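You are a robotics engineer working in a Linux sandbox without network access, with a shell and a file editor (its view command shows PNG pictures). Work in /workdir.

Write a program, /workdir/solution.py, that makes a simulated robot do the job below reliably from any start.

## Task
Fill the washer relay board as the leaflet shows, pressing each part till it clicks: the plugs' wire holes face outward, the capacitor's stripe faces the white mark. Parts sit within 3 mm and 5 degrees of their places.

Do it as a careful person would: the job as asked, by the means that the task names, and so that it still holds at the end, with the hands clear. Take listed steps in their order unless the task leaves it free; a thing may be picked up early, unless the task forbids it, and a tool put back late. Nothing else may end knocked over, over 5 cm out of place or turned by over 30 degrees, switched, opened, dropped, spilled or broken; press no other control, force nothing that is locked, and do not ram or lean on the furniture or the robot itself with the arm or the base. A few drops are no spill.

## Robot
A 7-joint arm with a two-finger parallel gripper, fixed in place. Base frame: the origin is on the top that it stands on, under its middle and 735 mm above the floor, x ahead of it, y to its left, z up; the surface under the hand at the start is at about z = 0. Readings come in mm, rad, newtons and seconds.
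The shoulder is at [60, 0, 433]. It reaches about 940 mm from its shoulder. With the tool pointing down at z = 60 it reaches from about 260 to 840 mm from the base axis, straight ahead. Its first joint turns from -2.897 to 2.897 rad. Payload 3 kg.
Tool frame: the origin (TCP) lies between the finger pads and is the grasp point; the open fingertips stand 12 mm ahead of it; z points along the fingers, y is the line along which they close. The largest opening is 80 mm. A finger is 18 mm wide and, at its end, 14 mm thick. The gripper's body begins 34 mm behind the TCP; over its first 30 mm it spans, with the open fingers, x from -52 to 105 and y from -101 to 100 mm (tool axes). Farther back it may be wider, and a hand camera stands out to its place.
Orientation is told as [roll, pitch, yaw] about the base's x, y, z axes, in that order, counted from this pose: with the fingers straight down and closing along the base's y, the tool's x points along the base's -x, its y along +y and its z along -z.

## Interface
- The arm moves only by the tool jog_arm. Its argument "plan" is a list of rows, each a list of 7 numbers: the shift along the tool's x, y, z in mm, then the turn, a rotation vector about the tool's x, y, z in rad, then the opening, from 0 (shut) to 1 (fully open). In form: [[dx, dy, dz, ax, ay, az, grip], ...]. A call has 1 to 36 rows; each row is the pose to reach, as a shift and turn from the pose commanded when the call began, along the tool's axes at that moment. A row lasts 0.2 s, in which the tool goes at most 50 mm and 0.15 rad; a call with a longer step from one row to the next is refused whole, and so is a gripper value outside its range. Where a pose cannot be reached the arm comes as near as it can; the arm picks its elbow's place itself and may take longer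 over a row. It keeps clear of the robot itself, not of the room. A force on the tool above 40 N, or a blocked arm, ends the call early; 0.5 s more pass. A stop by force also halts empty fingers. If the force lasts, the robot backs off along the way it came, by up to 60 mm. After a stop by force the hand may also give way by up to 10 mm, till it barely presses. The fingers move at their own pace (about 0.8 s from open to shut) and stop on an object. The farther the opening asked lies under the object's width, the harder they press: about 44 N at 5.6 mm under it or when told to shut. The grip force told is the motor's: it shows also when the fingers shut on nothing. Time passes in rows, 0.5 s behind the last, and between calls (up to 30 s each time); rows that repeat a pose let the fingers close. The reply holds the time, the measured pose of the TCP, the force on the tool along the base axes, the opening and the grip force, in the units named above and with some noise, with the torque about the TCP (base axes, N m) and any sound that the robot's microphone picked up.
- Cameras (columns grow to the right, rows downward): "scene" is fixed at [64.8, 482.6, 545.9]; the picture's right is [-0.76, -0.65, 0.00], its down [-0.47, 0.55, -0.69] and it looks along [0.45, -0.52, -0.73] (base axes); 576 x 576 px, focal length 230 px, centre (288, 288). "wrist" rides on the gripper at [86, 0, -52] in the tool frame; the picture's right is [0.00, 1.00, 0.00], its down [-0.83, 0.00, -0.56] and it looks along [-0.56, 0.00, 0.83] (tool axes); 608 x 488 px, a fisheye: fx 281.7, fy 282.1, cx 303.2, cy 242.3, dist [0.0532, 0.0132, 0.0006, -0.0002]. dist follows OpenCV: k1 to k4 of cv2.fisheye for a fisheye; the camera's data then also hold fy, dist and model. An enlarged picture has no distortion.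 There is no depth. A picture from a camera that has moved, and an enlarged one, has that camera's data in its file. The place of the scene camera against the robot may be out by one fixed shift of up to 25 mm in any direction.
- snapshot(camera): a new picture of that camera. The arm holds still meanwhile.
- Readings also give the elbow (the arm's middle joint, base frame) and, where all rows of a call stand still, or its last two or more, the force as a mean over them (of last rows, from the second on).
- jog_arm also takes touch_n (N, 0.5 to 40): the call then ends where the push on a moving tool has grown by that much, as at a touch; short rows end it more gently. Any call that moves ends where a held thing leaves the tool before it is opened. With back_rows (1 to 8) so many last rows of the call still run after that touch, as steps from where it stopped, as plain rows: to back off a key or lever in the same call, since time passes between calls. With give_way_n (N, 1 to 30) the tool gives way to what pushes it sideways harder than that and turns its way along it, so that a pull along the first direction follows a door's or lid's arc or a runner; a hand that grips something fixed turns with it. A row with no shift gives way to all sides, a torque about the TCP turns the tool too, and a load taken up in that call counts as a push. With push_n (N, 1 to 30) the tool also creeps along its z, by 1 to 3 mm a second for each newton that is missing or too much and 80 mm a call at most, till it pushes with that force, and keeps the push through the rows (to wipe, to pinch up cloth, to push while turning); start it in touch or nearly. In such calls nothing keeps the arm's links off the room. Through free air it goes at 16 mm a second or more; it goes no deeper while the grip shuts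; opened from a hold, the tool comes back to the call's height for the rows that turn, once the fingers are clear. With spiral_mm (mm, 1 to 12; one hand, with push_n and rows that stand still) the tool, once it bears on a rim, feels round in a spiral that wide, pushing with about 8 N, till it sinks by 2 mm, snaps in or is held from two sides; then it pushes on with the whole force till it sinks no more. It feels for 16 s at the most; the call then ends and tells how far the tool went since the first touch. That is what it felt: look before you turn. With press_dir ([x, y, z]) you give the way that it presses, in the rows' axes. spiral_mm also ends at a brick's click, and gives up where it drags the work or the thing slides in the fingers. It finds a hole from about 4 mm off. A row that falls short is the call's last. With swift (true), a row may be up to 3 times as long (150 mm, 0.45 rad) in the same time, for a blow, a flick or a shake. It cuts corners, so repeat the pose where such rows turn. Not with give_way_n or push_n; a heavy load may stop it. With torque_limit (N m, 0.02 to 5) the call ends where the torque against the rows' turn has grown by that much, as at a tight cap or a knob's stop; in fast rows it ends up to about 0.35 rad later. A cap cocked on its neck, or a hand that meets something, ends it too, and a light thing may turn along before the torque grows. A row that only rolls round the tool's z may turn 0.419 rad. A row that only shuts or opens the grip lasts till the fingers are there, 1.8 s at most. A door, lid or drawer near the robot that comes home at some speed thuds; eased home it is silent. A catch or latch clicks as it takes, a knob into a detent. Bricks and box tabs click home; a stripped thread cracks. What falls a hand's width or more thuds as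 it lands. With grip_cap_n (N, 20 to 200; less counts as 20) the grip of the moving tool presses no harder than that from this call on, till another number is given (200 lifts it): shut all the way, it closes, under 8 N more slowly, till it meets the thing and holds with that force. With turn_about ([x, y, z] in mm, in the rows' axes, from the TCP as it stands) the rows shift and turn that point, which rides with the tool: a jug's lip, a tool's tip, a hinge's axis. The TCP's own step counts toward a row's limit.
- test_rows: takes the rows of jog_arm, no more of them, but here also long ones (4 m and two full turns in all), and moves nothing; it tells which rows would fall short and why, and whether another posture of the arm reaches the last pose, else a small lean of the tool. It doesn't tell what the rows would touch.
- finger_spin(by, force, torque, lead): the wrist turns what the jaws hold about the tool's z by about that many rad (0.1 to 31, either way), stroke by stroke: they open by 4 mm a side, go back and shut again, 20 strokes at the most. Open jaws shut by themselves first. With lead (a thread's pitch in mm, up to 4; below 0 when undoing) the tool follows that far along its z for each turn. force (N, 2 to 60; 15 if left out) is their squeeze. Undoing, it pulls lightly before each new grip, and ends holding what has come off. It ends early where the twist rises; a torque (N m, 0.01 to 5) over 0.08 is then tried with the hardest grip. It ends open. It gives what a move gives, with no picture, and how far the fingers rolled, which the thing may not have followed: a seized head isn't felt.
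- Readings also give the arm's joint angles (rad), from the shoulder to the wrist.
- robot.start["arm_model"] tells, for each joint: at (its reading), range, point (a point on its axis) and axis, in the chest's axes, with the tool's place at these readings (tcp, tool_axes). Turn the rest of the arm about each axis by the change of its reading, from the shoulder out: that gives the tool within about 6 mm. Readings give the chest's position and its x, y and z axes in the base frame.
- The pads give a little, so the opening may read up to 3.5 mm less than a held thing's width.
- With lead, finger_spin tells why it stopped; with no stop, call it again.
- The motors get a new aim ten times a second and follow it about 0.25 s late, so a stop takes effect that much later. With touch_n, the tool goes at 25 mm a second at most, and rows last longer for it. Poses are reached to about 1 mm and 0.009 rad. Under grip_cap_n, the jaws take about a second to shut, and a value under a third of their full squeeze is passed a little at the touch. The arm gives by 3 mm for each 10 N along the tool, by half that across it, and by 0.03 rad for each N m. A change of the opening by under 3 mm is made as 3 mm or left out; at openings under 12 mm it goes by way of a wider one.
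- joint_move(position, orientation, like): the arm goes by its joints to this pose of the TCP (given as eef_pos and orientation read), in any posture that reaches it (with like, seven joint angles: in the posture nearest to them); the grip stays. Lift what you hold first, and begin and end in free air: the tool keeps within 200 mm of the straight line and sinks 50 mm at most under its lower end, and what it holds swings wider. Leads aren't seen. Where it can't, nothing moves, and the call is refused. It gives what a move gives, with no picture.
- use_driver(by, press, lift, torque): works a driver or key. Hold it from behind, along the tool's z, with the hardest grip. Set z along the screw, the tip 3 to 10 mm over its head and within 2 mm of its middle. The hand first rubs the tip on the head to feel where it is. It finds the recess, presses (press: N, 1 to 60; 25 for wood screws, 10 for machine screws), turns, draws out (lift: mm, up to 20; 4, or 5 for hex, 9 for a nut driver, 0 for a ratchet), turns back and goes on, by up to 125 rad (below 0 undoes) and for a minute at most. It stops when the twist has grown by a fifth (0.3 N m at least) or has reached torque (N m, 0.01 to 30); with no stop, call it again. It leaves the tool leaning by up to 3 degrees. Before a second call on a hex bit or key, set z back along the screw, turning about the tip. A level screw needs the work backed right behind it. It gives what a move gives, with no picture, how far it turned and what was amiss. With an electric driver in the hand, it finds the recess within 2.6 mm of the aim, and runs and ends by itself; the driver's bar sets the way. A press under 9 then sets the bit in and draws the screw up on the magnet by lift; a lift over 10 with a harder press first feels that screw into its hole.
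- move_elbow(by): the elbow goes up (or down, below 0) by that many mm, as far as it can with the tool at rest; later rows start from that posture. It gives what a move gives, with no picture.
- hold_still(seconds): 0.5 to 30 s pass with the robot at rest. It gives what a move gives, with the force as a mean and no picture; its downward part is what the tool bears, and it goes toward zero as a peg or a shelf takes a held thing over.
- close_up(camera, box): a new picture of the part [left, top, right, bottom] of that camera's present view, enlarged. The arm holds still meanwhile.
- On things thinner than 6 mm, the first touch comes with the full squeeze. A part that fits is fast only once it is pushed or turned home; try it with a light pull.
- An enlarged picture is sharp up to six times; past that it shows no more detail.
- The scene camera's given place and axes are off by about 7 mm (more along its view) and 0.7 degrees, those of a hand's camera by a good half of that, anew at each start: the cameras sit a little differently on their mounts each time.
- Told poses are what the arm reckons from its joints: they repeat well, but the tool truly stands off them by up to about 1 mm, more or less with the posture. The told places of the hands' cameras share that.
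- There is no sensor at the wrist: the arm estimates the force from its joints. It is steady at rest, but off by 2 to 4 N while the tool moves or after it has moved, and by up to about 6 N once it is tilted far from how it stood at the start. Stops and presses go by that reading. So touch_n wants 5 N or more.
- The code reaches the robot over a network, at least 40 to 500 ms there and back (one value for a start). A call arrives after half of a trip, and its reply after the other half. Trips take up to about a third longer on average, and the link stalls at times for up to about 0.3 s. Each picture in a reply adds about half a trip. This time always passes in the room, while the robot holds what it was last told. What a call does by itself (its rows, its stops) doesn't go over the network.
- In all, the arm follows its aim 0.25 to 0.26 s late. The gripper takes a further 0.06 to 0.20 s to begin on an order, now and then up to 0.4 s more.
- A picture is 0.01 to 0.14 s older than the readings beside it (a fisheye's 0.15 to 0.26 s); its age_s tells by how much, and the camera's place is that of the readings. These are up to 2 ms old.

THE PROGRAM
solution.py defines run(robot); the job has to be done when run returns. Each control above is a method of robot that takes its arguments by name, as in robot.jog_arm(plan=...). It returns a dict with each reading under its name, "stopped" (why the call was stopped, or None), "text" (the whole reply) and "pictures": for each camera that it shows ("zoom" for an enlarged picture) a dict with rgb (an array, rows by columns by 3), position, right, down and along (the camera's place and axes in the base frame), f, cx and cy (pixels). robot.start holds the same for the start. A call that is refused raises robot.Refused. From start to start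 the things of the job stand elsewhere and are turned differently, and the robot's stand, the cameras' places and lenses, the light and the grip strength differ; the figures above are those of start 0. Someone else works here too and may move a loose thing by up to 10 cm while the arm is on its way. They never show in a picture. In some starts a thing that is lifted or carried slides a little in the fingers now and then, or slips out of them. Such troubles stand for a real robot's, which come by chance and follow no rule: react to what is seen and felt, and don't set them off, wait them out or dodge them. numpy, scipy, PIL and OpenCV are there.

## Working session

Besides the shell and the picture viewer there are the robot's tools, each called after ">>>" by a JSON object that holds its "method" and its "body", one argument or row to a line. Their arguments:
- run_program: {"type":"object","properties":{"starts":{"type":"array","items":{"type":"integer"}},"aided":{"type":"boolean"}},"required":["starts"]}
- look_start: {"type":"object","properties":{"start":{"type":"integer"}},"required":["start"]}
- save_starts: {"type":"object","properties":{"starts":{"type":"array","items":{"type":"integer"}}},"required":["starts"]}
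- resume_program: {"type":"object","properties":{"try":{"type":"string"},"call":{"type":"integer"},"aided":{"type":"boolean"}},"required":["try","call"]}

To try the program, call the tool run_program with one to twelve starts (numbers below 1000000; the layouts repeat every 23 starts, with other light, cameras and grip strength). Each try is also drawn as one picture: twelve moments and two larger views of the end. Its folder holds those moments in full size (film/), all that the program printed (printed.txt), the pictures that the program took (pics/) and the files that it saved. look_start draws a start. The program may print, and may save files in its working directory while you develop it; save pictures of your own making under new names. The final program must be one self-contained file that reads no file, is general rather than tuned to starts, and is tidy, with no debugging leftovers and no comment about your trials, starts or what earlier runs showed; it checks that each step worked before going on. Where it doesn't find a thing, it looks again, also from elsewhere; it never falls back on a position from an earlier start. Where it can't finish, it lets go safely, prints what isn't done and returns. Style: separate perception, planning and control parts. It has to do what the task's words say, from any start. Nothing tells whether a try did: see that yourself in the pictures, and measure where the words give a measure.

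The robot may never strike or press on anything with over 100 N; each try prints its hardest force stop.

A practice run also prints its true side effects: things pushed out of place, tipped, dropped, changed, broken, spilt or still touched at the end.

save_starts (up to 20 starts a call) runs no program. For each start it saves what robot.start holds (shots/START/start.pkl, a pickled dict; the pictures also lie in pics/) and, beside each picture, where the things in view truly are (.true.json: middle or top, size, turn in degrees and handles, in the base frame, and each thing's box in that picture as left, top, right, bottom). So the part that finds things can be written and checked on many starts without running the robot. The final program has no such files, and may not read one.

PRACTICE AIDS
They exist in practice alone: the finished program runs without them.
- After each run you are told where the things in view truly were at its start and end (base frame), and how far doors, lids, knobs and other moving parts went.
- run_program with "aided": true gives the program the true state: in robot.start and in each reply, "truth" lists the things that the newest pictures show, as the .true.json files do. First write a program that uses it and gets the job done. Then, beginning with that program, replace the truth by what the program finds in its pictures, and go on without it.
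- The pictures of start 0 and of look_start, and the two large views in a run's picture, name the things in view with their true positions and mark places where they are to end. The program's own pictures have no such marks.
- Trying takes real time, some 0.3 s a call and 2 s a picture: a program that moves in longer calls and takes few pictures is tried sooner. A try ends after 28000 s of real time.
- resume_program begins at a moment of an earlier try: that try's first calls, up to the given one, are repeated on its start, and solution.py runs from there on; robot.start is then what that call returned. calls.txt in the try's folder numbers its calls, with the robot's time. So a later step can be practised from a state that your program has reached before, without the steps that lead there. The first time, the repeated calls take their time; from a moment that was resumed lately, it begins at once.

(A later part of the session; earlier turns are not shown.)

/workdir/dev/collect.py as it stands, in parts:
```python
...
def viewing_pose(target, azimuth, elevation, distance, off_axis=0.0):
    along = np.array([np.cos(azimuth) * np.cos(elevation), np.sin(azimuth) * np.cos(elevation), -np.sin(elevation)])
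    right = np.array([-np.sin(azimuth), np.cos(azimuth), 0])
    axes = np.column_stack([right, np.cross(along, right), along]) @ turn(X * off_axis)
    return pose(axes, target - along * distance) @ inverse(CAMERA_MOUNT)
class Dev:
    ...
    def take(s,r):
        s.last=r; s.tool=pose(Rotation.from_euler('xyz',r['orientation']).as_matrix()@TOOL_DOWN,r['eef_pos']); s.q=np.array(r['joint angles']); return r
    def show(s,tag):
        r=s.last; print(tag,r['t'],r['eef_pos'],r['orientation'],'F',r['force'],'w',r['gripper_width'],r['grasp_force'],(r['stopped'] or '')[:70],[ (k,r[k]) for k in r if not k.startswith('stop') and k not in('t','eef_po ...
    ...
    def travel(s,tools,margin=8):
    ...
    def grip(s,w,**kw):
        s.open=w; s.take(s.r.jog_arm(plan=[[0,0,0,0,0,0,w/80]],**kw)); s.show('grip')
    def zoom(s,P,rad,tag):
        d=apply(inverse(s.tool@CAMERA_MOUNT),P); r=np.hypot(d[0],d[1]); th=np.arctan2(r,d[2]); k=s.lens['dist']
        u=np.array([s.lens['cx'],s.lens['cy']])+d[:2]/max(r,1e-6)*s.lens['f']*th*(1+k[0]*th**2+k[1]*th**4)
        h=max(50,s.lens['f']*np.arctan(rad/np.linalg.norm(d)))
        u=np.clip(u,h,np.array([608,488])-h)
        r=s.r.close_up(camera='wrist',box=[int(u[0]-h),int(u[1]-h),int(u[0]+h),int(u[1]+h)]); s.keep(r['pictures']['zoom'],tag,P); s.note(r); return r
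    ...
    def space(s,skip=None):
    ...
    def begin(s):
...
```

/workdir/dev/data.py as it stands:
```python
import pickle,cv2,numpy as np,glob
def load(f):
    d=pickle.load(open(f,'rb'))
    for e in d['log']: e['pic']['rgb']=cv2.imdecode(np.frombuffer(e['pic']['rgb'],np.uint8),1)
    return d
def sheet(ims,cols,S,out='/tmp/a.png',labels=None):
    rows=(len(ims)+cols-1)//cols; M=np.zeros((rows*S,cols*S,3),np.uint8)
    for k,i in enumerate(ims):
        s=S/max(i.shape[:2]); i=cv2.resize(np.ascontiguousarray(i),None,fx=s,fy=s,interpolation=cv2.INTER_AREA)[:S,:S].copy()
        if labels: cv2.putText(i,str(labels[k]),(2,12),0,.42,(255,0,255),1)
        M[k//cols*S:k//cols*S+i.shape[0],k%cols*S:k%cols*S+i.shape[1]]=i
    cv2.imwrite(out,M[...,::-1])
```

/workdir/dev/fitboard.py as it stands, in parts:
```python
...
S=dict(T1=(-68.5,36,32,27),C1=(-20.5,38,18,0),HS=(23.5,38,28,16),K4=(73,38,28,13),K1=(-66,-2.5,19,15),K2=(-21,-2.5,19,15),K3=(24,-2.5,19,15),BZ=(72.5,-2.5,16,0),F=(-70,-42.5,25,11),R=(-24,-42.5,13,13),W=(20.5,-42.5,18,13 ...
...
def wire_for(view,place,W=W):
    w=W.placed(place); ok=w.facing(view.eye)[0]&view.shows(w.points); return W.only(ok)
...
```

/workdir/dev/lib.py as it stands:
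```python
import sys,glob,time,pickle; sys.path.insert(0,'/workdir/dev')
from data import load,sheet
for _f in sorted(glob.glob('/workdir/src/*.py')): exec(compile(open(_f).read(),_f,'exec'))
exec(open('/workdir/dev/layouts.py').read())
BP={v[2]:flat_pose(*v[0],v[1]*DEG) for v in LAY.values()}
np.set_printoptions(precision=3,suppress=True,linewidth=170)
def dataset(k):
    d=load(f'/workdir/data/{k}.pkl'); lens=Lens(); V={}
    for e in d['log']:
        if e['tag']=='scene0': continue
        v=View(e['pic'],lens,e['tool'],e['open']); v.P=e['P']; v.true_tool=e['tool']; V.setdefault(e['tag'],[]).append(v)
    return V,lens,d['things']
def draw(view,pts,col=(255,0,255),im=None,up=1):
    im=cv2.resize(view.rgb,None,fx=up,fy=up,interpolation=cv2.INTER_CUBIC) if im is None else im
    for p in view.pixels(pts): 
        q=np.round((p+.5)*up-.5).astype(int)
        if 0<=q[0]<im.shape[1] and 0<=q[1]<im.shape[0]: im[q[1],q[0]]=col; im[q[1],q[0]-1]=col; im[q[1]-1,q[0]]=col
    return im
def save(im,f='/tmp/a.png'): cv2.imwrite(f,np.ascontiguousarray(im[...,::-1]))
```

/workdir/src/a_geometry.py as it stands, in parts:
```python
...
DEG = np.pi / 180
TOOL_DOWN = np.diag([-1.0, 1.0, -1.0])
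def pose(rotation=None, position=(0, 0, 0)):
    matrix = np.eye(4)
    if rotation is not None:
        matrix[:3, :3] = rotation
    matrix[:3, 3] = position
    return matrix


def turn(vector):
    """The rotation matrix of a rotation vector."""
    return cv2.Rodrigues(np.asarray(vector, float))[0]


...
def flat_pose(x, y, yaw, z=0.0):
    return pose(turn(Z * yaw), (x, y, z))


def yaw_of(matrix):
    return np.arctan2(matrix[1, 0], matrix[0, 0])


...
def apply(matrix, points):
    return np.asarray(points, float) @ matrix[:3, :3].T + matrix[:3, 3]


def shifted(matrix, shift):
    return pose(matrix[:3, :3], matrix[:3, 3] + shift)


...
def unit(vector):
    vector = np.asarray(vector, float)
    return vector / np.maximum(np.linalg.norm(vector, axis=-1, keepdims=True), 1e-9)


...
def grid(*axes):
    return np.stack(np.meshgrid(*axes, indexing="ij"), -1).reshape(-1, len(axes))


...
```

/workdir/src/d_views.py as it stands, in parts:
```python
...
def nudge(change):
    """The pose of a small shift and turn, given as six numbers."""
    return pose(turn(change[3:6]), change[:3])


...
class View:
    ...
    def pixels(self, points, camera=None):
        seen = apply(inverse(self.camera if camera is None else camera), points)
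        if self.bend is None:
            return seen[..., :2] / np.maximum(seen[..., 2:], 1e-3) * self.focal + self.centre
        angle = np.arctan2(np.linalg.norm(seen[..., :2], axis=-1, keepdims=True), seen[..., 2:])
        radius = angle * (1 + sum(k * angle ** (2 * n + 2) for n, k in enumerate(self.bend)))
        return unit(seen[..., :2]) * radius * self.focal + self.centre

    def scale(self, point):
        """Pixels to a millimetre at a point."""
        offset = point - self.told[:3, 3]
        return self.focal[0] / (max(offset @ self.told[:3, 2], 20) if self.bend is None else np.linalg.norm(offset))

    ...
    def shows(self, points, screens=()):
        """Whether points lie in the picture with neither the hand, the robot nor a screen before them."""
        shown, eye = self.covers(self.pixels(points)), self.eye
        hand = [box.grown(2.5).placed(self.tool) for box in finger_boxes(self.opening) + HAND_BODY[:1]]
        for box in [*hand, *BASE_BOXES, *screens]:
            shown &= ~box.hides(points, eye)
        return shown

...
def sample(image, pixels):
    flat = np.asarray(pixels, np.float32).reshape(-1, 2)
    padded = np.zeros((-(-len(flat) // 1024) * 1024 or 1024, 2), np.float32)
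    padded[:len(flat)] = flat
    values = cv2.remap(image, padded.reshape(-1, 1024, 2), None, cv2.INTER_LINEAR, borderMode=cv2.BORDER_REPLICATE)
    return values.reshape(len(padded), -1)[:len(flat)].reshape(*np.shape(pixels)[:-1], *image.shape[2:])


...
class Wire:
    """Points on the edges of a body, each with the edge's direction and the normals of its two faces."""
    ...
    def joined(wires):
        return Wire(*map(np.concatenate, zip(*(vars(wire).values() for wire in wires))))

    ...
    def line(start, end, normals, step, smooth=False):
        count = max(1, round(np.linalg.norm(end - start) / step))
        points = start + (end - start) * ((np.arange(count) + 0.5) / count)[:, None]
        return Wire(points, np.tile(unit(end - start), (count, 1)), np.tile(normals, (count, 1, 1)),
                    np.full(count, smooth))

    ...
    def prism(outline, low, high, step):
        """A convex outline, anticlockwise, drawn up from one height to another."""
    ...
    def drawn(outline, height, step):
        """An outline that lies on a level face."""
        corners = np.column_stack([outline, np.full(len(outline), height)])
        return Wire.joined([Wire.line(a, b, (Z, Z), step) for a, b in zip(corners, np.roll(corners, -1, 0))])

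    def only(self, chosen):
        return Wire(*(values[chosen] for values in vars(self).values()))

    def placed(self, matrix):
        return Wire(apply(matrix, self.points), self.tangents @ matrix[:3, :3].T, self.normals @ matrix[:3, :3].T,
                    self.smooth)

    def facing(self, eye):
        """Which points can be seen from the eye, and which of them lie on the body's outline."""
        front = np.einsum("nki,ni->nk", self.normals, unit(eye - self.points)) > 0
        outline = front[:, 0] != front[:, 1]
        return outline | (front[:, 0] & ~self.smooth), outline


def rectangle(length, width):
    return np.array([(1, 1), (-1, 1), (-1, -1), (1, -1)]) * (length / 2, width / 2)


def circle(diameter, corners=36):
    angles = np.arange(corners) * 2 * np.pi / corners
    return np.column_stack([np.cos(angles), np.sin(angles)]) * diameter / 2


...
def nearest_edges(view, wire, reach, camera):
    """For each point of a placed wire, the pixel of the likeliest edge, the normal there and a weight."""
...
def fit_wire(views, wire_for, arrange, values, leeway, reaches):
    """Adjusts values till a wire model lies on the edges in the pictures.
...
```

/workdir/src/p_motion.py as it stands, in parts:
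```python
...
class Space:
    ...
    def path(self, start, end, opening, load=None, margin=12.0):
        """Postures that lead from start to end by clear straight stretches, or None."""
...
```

View /tmp/a.png

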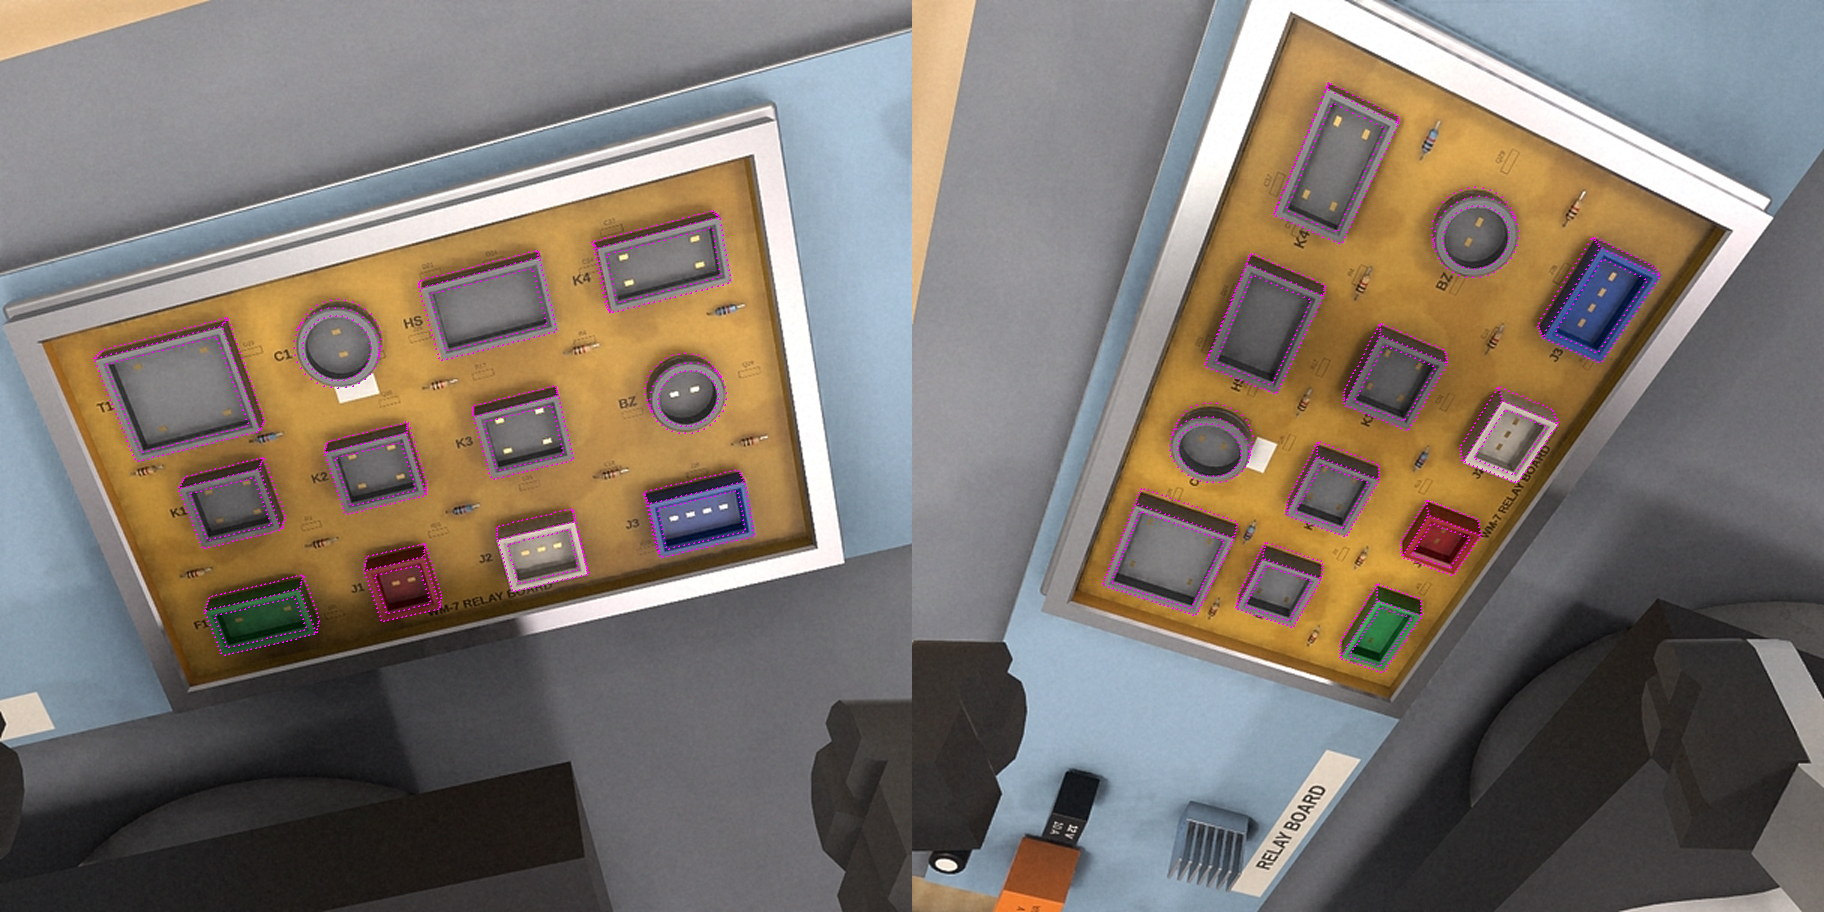

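```bash
cd /workdir && cat > dev/fitboard2.py <<'E'
exec(open('/workdir/dev/fitboard.py').read().split('out=[]')[0])
names=list(S)
def outline_pts(f,fixed,z0,z1,kind):
    pass
def build(m,step=1.5):
    # m: 24 centres, wall, clr, low, fo_u, fo_v, fi_u, fi_v, ftop, rwall, rclr ; fixed sample counts through scaling
    Ws=[]
    for i,n in enumerate(names):
        _,_,a,b=S[n]; u,v=m[2*i:2*i+2]
        wall,clr=(m[32],m[33]) if b==0 else (m[24],m[25])
        f=(lambda g:circle(a+2*g)) if b==0 else (lambda g:rectangle(a+2*g,b+2*g)); bb=b or a
        o=Wire.prism(f(3),19,27,step); o.points=o.points*((a+2*wall)/(a+6),(bb+2*wall)/(bb+6),1); o.points[:,2]=27-(27-o.points[:,2])*(27-m[26])/8
        n_=Wire.drawn(f(.6),27,step); n_.points=n_.points*((a+2*clr)/(a+1.2),(bb+2*clr)/(bb+1.2),1)
        Ws.append(Wire.joined([o,n_]).placed(flat_pose(u,v,0)))
    o=Wire.drawn(rectangle(218,138),26,4); o.points=o.points*(m[27]/218,m[28]/138,m[31]/26)
    i=Wire.drawn(rectangle(202,122),26,4); i.points=i.points*(m[29]/202,m[30]/122,m[31]/26)
    return Wire.joined(Ws+[o,i])
m=np.array([c for n in names for c in S[n][:2]]+[3,.6,19,218,138,202,122,26,3,.6])
KS=(2,4,5,7,8,9,10,13,14,15,16,17,18,20,22)
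views=[]
for j,k in enumerate(KS):
    V,lens,th=dataset(k)
    for v in V['board']:
        w=wire_for(v,BP[k]).placed(BP[k])
        px=v.pixels(w.points); al=unit(v.pixels(w.points+.2*w.tangents)-px); n=al[:,::-1]*(1,-1)
        t=cv2.GaussianBlur(v.tones,(0,0),1); gx,gy=cv2.Sobel(t,-1,1,0),cv2.Sobel(t,-1,0,1)
        sh=grid(np.arange(-36,37,2),np.arange(-36,37,2)); P=px[::3][None]+sh[:,None]
        sc=np.sqrt(np.linalg.norm(sample(gx,P)*n[::3,:1]+sample(gy,P)*n[::3,1:],axis=-1)).mean(1)
        s=sh[sc.argmax()]/v.scale(BP[k][:3,3])
        val,ag=fit_wire([v],wire_for,lambda p,i:(BP[k],v.told@nudge([-s[0],-s[1],0,0,0,0])@nudge(p)),np.zeros(6),[10,10,10,.05,.05,.05],[2,1.5,1.2,1,1])
        views.append(dict(v=v,j=j,B=BP[k],cam=v.told@nudge([-s[0],-s[1],0,0,0,0])@nudge(val)))
    del V
nm=len(m); N=nm+6*len(KS)+6*len(views); x=np.zeros(N); x[:nm]=m
sig=np.r_[np.full(nm,30.),np.tile([4,4,4,.01,.01,.01],len(KS)),np.tile([.5,.5,.5,.002,.002,.002],len(views))]; x0=x.copy()
def cam(x,i):
    d=views[i]; return d['v'].told@nudge(x[nm+6*d['j']:][:6]+x[nm+6*len(KS)+6*i:][:6])
for it in range(7):
    Wm=build(x[:nm]); dW=np.array([(build(x[:nm]+e*1e-3).points-Wm.points)/1e-3 for e in np.eye(nm)])
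    H=np.diag(sig**-2.); g=-(x-x0)/sig**2; res=[]
    for i,d in enumerate(views):
        v=d['v']; w=Wm.placed(d['B']); ok=w.facing(v.eye)[0]&v.shows(w.points); w=w.only(ok); C=cam(x,i)
        f,n,wt=nearest_edges(v,w,1. if it<4 else .7,d['cam'] if it<2 else C); n=n/v.scale(d['B'][:3,3])
        r=((f-v.pixels(w.points,C))*n).sum(1)
        rr=((f-v.pixels(w.points,d['cam']))*n).sum(1) if it<2 else r
        wt=wt/(1+(rr/.4)**2)**2; p0=v.pixels(w.points,C)
        J=[((v.pixels(w.points+1e-3*dW[a][ok]@d['B'][:3,:3].T,C)-p0)*n).sum(1)/1e-3 for a in range(nm)]
        Jc=[((v.pixels(w.points,C@nudge(e*1e-5))-p0)*n).sum(1)/1e-5 for e in np.eye(6)]
        J=np.array(J+Jc+Jc).T; idx=np.r_[:nm,nm+6*d['j']+np.arange(6),nm+6*len(KS)+6*i+np.arange(6)]
        H[np.ix_(idx,idx)]+=J.T@(J*wt[:,None]); g[idx]+=J.T@(wt*r); res.append(np.median(np.abs(r)))
    x+=np.linalg.solve(H,g); print(it,np.mean(res),x[24:nm])
for i,n in enumerate(names): print(n,x[2*i:2*i+2])
print(x[nm:nm+6*len(KS)].reshape(-1,6)*[1,1,1,57.3,57.3,57.3]); print('jitter',(x[nm+6*len(KS):].reshape(-1,6)*[1,1,1,57.3,57.3,57.3]).std(0))
E
time python3 dev/fitboard2.py
```

```text
0 2.8296499845211702 [  2.968   0.611  19.902 217.735 137.921 201.54  121.97   25.963   2.879   0.395]
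1 0.3167762637197019 [  2.959   0.624  20.266 217.811 138.021 201.237 122.045  25.852   2.819   0.287]
2 0.2905152187066443 [  2.942   0.623  20.376 217.564 137.845 200.841 121.938  25.861   2.773   0.24 ]
3 0.2719059498395131 [  2.93    0.633  20.408 217.356 137.719 200.534 121.913  25.876   2.744   0.218]
4 0.25597367670959814 [  2.923   0.66   20.4   217.223 137.641 200.296 122.017  25.871   2.726   0.206]
5 0.24242556725814465 [  2.915   0.706  20.389 217.079 137.52  200.058 122.16   25.868   2.712   0.197]
6 0.23100861875280726 [  2.906   0.783  20.376 216.909 137.31  199.807 122.285  25.874   2.699   0.188]
T1 [-67.972  35.873]
C1 [-19.969  37.91 ]
HS [23.98 37.91]
K4 [72.931 37.936]
K1 [-65.971  -2.119]
K2 [-20.994  -2.093]
K3 [23.988 -2.08 ]
BZ [71.955 -2.014]
F [-69.932 -42.055]
R [-23.983 -42.053]
W [ 20.02  -42.069]
B [ 68.922 -42.08 ]
[[ 1.211  9.407  0.437 -0.146  0.001 -0.256]
 [-0.728  1.445 -2.216  0.082  0.096 -0.171]
 [ 0.562 -0.813 -0.811 -0.211  0.702 -0.511]
 [ 3.62   0.076 -1.133  0.373  0.217  0.001]
 [-2.524  3.946 -1.426 -0.025  0.441  0.362]
 [-2.449 -3.202  0.839 -0.251  0.084 -0.205]
 [ 3.773  2.904 -3.069 -0.057  0.006 -0.356]
 [ 2.911  1.171  2.236 -0.249  0.335  0.084]
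 [-2.473  1.128  0.318 -0.241  0.042  0.479]
 [ 0.777 -1.776  3.66  -0.031  0.151  0.284]
 [-0.508 -0.013 -0.797 -0.16   0.14  -0.025]
 [-3.419 -2.045  1.29   0.166  0.054 -0.378]
 [ 3.688  0.132 -1.196 -0.345 -0.122  0.028]
 [-0.99  -2.173  6.631  0.18  -0.01   0.083]
 [-2.083  2.06   2.653  0.03   0.403  0.382]]
jitter [0.296 0.382 0.641 0.078 0.076 0.078]
real	0m17.957s
user	0m23.460s
sys	0m0.684s
```

```bash
cd /workdir
cat > dev/exp1.py <<'E'
SOCK=dict(T1=(-68,36),C1=(-20,38),HS=(24,38),K4=(73,38),K1=(-66,-2),K2=(-21,-2),K3=(24,-2),BZ=(72,-2),F=(-70,-42),R=(-24,-42),W=(20,-42),B=(69,-42))
def down(p,close_yaw,flip=False):
    return pose(turn(Z*(close_yaw-np.pi/2+(np.pi if flip else 0)))@TOOL_DOWN,p)
def pick(d,p,yaw,width,h):
    d.open=width+14; d.grip(width+14)
    T=d.travel([down((p[0],p[1],h+45),yaw,f) for f in (0,1)])
    d.line(T,hold=2)
    d.line(shifted(T,-Z*45),step=12,hold=1); d.grip(0); d.open=0
    d.zoom(d.tool[:3,3],30,'held'); d.line(shifted(T,Z*10),step=20,w=0); d.zoom(d.tool[:3,3],30,'held')
def over(d,name,z,off=(0,0),flips=(0,1),dyaw=0):
    P=apply(d.F,[SOCK[name][0]+off[0],SOCK[name][1]+off[1],z+30]); d.open=30
    T=d.travel([down(P,yaw_of(d.F)+dyaw,f) for f in flips]); d.open=0
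    T=shifted(T,-Z*30); d.line(T,step=12,hold=3); d.zoom(T[:3,3]-Z*15,30,'hover'); return T
def run(robot):
    d=Dev(robot); d.begin(); d.space(); F=d.F
    # cube 1: centred, slow steps
    pick(d,(260,545),np.pi/2,19,9+20)
    T=over(d,'K1',27+20+3)
    for k in range(1,13):
        r=d.line(shifted(T,-Z*k),hold=2); print(r['text'][-200:] if k==1 else '')
        if r['force'][2]>28: break
    d.zoom(T[:3,3]-Z*25,30,'in'); d.grip(28); d.line(shifted(T,Z*25),hold=1); d.zoom(T[:3,3]-Z*20,30,'done')
    # cube 2: off by 1.5 mm
    pick(d,(260,610),np.pi/2,19,9+20)
    T=over(d,'K2',27+20+3,off=(1.2,1.2))
    d.line(shifted(T,-Z*12),step=1,touch_n=8)
    r=d.take(robot.jog_arm(plan=[[0,0,0,0,0,0,0]]*4,push_n=28,spiral_mm=4)); d.show('spiral'); print(r['text'])
    d.zoom(T[:3,3]-Z*25,30,'in'); d.grip(28); d.line(shifted(T,Z*25),hold=1); d.zoom(T[:3,3]-Z*20,30,'done')
    # heater: turned round, one stroke
    pick(d,(260,95),0,28,9+20)
    T=over(d,'K4',27+20+3)
    r=d.line(shifted(T,-Z*18),step=2,touch_n=30); print(r['text'])
    d.zoom(T[:3,3]-Z*25,30,'in')
    d.line(shifted(d.tool,Z*3),step=1,hold=2);d.line(shifted(d.tool,Z*3),step=1,hold=2); d.zoom(T[:3,3]-Z*25,100,'pulled'); d.line(shifted(T,-Z*18),step=2,touch_n=12)
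    d.grip(37); d.line(shifted(T,Z*25),hold=1); d.zoom(T[:3,3]-Z*20,30,'done')
    # heat sink: turned by 3 degrees, 0.8 mm off
    pick(d,(198,610),0,28,9+22)
    T=over(d,'HS',27+22+3,off=(0,.8),dyaw=3*DEG)
    r=d.line(shifted(T,-Z*18),step=2,touch_n=30); print(r['text'])
    d.zoom(T[:3,3]-Z*25,30,'in')
    d.grip(37); d.line(shifted(T,Z*25),hold=1); d.zoom(T[:3,3]-Z*20,30,'done')
    d.space(); d.travel([viewing_pose(apply(F,[0,0,27]),a*DEG,70*DEG,260) for a in (0,90,180,270)]); d.zoom(apply(F,[0,0,27]),125,'board'); print(d.things)
    pickle.dump(dict(log=d.log,things=d.things),open('data.pkl','wb'))
E
cat src/a_geometry.py src/b_robot.py src/p_motion.py dev/layouts.py dev/collect.py dev/exp1.py > solution.py
```

```text
(no output)
```

>>> {"method": "run_program", "body": {
  "starts": [110],
  "aided": true
}}

```text
start 110: the program crashed; ended at 56 s after 49 calls; force stops 0; side effects: none; picture: runs/012_start110/film.png
truly, at the start (base frame, mm): small transformer middle [239.0, 712.0, 22.0], turned -169.0 degrees; can capacitor middle [283.0, 242.0, 18.0], turned -69.0 degrees; heat sink middle [198.0, 610.0, 22.0], turned 0.0 degrees; heater relay middle [260.0, 95.0, 20.0], turned 0.0 degrees; cube relay middle [260.0, 545.0, 20.0], turned 90.0 degrees; cube relay middle [260.0, 610.0, 20.0], turned 90.0 degrees; cube relay middle [294.0, 179.0, 17.0], turned -1.0 degrees; round buzzer middle [336.0, 715.0, 8.0], turned -89.0 degrees; fuse carrier middle [171.0, 114.0, 15.0], turned 90.0 degrees; red terminal plug middle [223.0, 52.0, 16.0], turned -57.0 degrees; white terminal plug middle [244.0, 669.0, 16.0], turned 22.0 degrees; blue terminal plug middle [158.0, 248.0, 16.0], turned -142.0 degrees; relay board leaflet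 middle [505.0, 49.0, 133.0], turned -107.0 degrees; washer relay board middle [230.0, 385.0, 22.0], turned -90.0 degrees; relay fixture plate middle [230.0, 385.0, 13.0], turned -90.0 degrees
truly, at the end (base frame, mm): small transformer middle [239.0, 712.0, 22.0], turned -169.0 degrees; can capacitor middle [281.0, 241.0, 18.0], turned -162.0 degrees; heat sink middle [198.0, 610.0, 22.0], turned 0.0 degrees; heater relay middle [260.0, 95.0, 20.0], turned 0.0 degrees; cube relay middle [228.0, 451.0, 33.0], turned 90.0 degrees; cube relay middle [228.0, 406.0, 33.0], turned 90.0 degrees; cube relay middle [294.0, 179.0, 17.0], turned -1.0 degrees; round buzzer middle [336.0, 715.0, 8.0], turned -89.0 degrees; white terminal plug middle [244.0, 669.0, 16.0], turned 22.0 degrees; blue terminal plug middle [158.0, 248.0, 16.0], turned -142.0 degrees; washer relay board middle [230.0, 385.0, 22.0], turned -90.0 degrees; relay fixture plate middle [230.0, 385.0, 13.0], turned -90.0 degrees; relay board leaflet middle [505.0, 49.0, 133.0], turned -107.0 degrees
05, 0.004, -0.002] F [-1.2, 0.2, 0.3] w 33.4 0.1  []
line 37.7 [260.1, 610.0, 73.5] [0.002, 0.0, -0.002] F [-1.7, -0.7, 0.8] w 33.4 0.0  []
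line 39.2 [259.7, 608.8, 28.2] [0.0, 0.002, 0.007] F [-1.3, 0.1, 1.6] w 33.4 0.1  []
grip 40.4 [259.7, 608.9, 28.3] [0.0, 0.002, 0.007] F [-1.1, 0.2, 1.7] w 18.5 30.1  []
line 41.7 [259.8, 610.3, 84.3] [-0.002, 0.002, -0.002] F [0.4, -0.6, 0.2] w 18.5 30.1  []
line 45.6 [228.4, 405.1, 49.3] [-0.002, 0.002, -0.002] F [-1.5, -0.5, 1.0] w 18.5 30.1  []
line 48.0 [229.3, 405.7, 46.2] [0.002, -0.004, 0.004] F [-0.9, 0.1, 1.1] w 18.5 29.8 stopped in row 8: the force on the tool changed by as much as was aske []
spiral 52.0 [227.1, 405.4, 41.3] [0.004, -0.007, 0.003] F [0.1, 0.7, -0.8] w 18.5 30.3 stopped in row 4: it sank and bears again, or is held from two sides;  [('the tool went since the first touch', [-2.4, -0.2, -5.0]), ('heard', 'snap')]
t: 52.0
eef_pos: [227.1, 405.4, 41.3]
orientation: [0.004, -0.007, 0.003]
force: [0.1, 0.7, -0.8]
mean force: [-1.48, -0.5, 10.2]
torque: [0.0, 0.06, -0.23]
gripper_width: 18.5
grasp_force: 30.3
joint angles: [1.215, 0.667, -0.012, 2.456, 0.096, 0.012, 1.107]
elbow: [152.1, 244.0, 630.0]
joints allow a turn about the tool's z of: [1.745, -5.76]
the tool went since the first touch: [-2.4, -0.2, -5.0]
chest position: [-0.1, 0.1, 432.9]
chest axes: [[1.0, 0.0, 0.0], [0.0, 1.0, 0.0], [0.0, 0.0, 1.0]]
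heard: snap
stopped in row 4: it sank and bears again, or is held from two sides; the commanded pose is now the measured one
grip 53.0 [227.1, 405.3, 41.1] [0.004, -0.007, 0.003] F [-0.6, -0.5, 0.3] w 28.3 0.0  []
line 54.2 [229.5, 404.7, 75.1] [0.0, 0.0, 0.003] F [-0.7, -1.2, -0.4] w 28.3 0.0  []
grip 55.5 [229.4, 404.7, 75.0] [0.0, 0.0, 0.003] F [-1.0, -1.2, -0.5] w 42.4 0.0  []
NO WAY 0 [260.  95.  74.]
Traceback (most recent call last):
  File "solution.py", line 493, in run
    pick(d,(260,95),0,28,9+20)
    ~~~~^^^^^^^^^^^^^^^^^^^^^^
  File "solution.py", line 470, in pick
    d.line(T,hold=2)
    ~~~~~~^^^^^^^^^^
  File "solution.py", line 418, in line
    D=inverse(s.tool)@T; d=D[:3,3]; rv=turn_vector(D[:3,:3])
      ~~~~~~~~~~~~~~~^~
ValueError: matmul: Input operand 1 does not have enough dimensions (has 0, gufunc core with signature (n?,k),(k,m?)->(n?,m?) requires 1)
```

```bash
cd /workdir && head -50 runs/012_start110/printed.txt | cut -c1-220; ls runs/012_start110/pics; python3 - <<'E'
import sys,glob; sys.path.insert(0,'dev')
from data import *
fs=sorted(glob.glob('runs/012_start110/pics/*zoom.png'))[1:]
sheet([cv2.imread(f)[...,::-1] for f in fs],5,380,labels=[f[-14:] for f in fs])
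E
```

```text
line 1.2 [403.5, 290.1, 390.4] [0.0, -0.002, 0.0] F [-1.6, -0.9, -0.5] w 80.0 0.0  []
grip 4.3 [312.4, 0.1, 428.6] [0.002, 0.595, -0.002] F [0.3, -0.2, 1.2] w 33.1 0.1  []
line 9.1 [260.0, 545.1, 74.0] [0.002, 0.004, 0.003] F [-1.1, 0.6, 0.5] w 33.1 0.1  []
line 10.7 [260.9, 544.4, 28.9] [0.004, -0.004, 0.004] F [-1.3, 0.1, 0.6] w 33.1 0.1  []
grip 11.7 [260.8, 544.7, 29.1] [-0.005, -0.009, 0.003] F [-1.5, 0.7, 0.9] w 18.5 30.0  []
line 12.9 [259.7, 544.3, 83.8] [-0.002, 0.002, -0.002] F [-1.0, 0.1, -0.2] w 18.5 29.4  []
line 16.2 [228.0, 451.7, 50.5] [0.0, 0.002, -0.002] F [0.0, -1.3, 0.9] w 18.5 30.1  []
line 17.5 [227.3, 451.0, 48.2] [0.002, -0.004, 0.003] F [-0.2, -0.7, 0.6] w 18.5 30.4  []
2, 0.12, 1.15]
elbow: [144.1, 249.9, 626.0]
joints allow a turn about the tool's z of: [1.745, -5.76]
chest position: [-0.1, 0.1, 432.9]
chest axes: [[1.0, 0.0, 0.0], [0.0, 1.0, 0.0], [0.0, 0.0, 1.0]]
line 18.6 [228.7, 450.4, 48.3] [0.002, -0.004, 0.003] F [-0.7, -0.4, 0.7] w 18.5 29.8  []

line 19.8 [228.0, 451.4, 47.0] [-0.003, 0.005, -0.005] F [-0.7, -0.4, 1.0] w 18.5 29.8  []

line 21.0 [227.8, 451.5, 46.0] [0.002, -0.003, 0.004] F [-0.5, -0.2, 1.0] w 18.5 29.6  []

line 22.2 [227.9, 451.1, 45.5] [-0.002, 0.002, -0.002] F [-0.1, -0.2, 1.2] w 18.5 30.0  []

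line 23.3 [228.6, 450.4, 43.9] [0.0, 0.002, -0.002] F [-0.1, 0.2, 1.1] w 18.5 29.8  []

line 24.5 [227.9, 450.9, 43.1] [0.0, 0.0, -0.002] F [1.5, 0.5, 2.5] w 18.5 29.8  []

line 25.7 [227.9, 451.0, 43.1] [-0.002, -0.002, 0.007] F [0.3, -0.1, 4.3] w 18.5 30.1  []

line 26.9 [227.9, 451.1, 43.0] [-0.002, -0.002, 0.0] F [-0.1, -1.9, 9.1] w 18.5 30.2  []

line 28.0 [227.9, 451.3, 42.8] [-0.002, -0.002, 0.0] F [-0.9, -4.7, 17.2] w 18.5 29.7  []

line 29.2 [228.0, 451.4, 42.0] [0.005, -0.002, 0.002] F [-2.7, -5.6, 24.4] w 18.5 30.3  [('heard', 'snap')]

line 30.4 [228.0, 451.5, 41.8] [0.005, 0.002, -0.004] F [-2.5, -8.3, 34.4] w 18.5 29.6  []

grip 32.5 [227.9, 451.3, 41.9] [0.005, 0.0, -0.002] F [-0.6, 0.2, 0.7] w 28.3 0.0  []
line 33.7 [227.9, 449.5, 62.1] [-0.005, 0.004, -0.003] F [-1.1, 0.0, 0.0] w 28.3 0.1  []
grip 34.8 [227.9, 449.5, 62.0] [-0.005, 0.004, -0.002] F [-1.2, 0.2, 0.3] w 33.4 0.1  []
line 37.7 [260.1, 610.0, 73.5] [0.002, 0.0, -0.002] F [-1.7, -0.7, 0.8] w 33.4 0.0  []
line 39.2 [259.7, 608.8, 28.2] [0.0, 0.002, 0.007] F [-1.3, 0.1, 1.6] w 33.4 0.1  []
grip 40.4 [259.7, 608.9, 28.3] [0.0, 0.002, 0.007] F [-1.1, 0.2, 1.7] w 18.5 30.1  []
line 41.7 [259.8, 610.3, 84.3] [-0.002, 0.002, -0.002] F [0.4, -0.6, 0.2] w 18.5 30.1  []
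line 45.6 [228.4, 405.1, 49.3] [-0.002, 0.002, -0.002] F [-1.5, -0.5, 1.0] w 18.5 30.1  []
line 48.0 [229.3, 405.7, 46.2] [0.002, -0.004, 0.004] F [-0.9, 0.1, 1.1] w 18.5 29.8 stopped in row 8: the force on the tool changed by as much as was aske []
spiral 52.0 [227.1, 405.4, 41.3] [0.004, -0.007, 0.003] F [0.1, 0.7, -0.8] w 18.5 30.3 stopped in row 4: it sank and bears again, or is held from two sides;  [('the tool went since the first touch', [-2.4, -0.2, -5.0]), 
t: 52.0
eef_pos: [227.1, 405.4, 41.3]
orientation: [0.004, -0.007, 0.003]
force: [0.1, 0.7, -0.8]
mean force: [-1.48, -0.5, 10.2]
000_scene.json
000_scene.png
000_wrist.json
000_wrist.png
003_wrist.json
003_wrist.png
012_zoom.json
012_zoom.png
014_zoom.json
014_zoom.png
017_zoom.json
017_zoom.png
033_zoom.json
033_zoom.png
036_zoom.json
036_zoom.png
044_zoom.json
044_zoom.png
046_zoom.json
046_zoom.png
050_zoom.json
050_zoom.png
054_zoom.json
054_zoom.png
057_zoom.json
057_zoom.png
```

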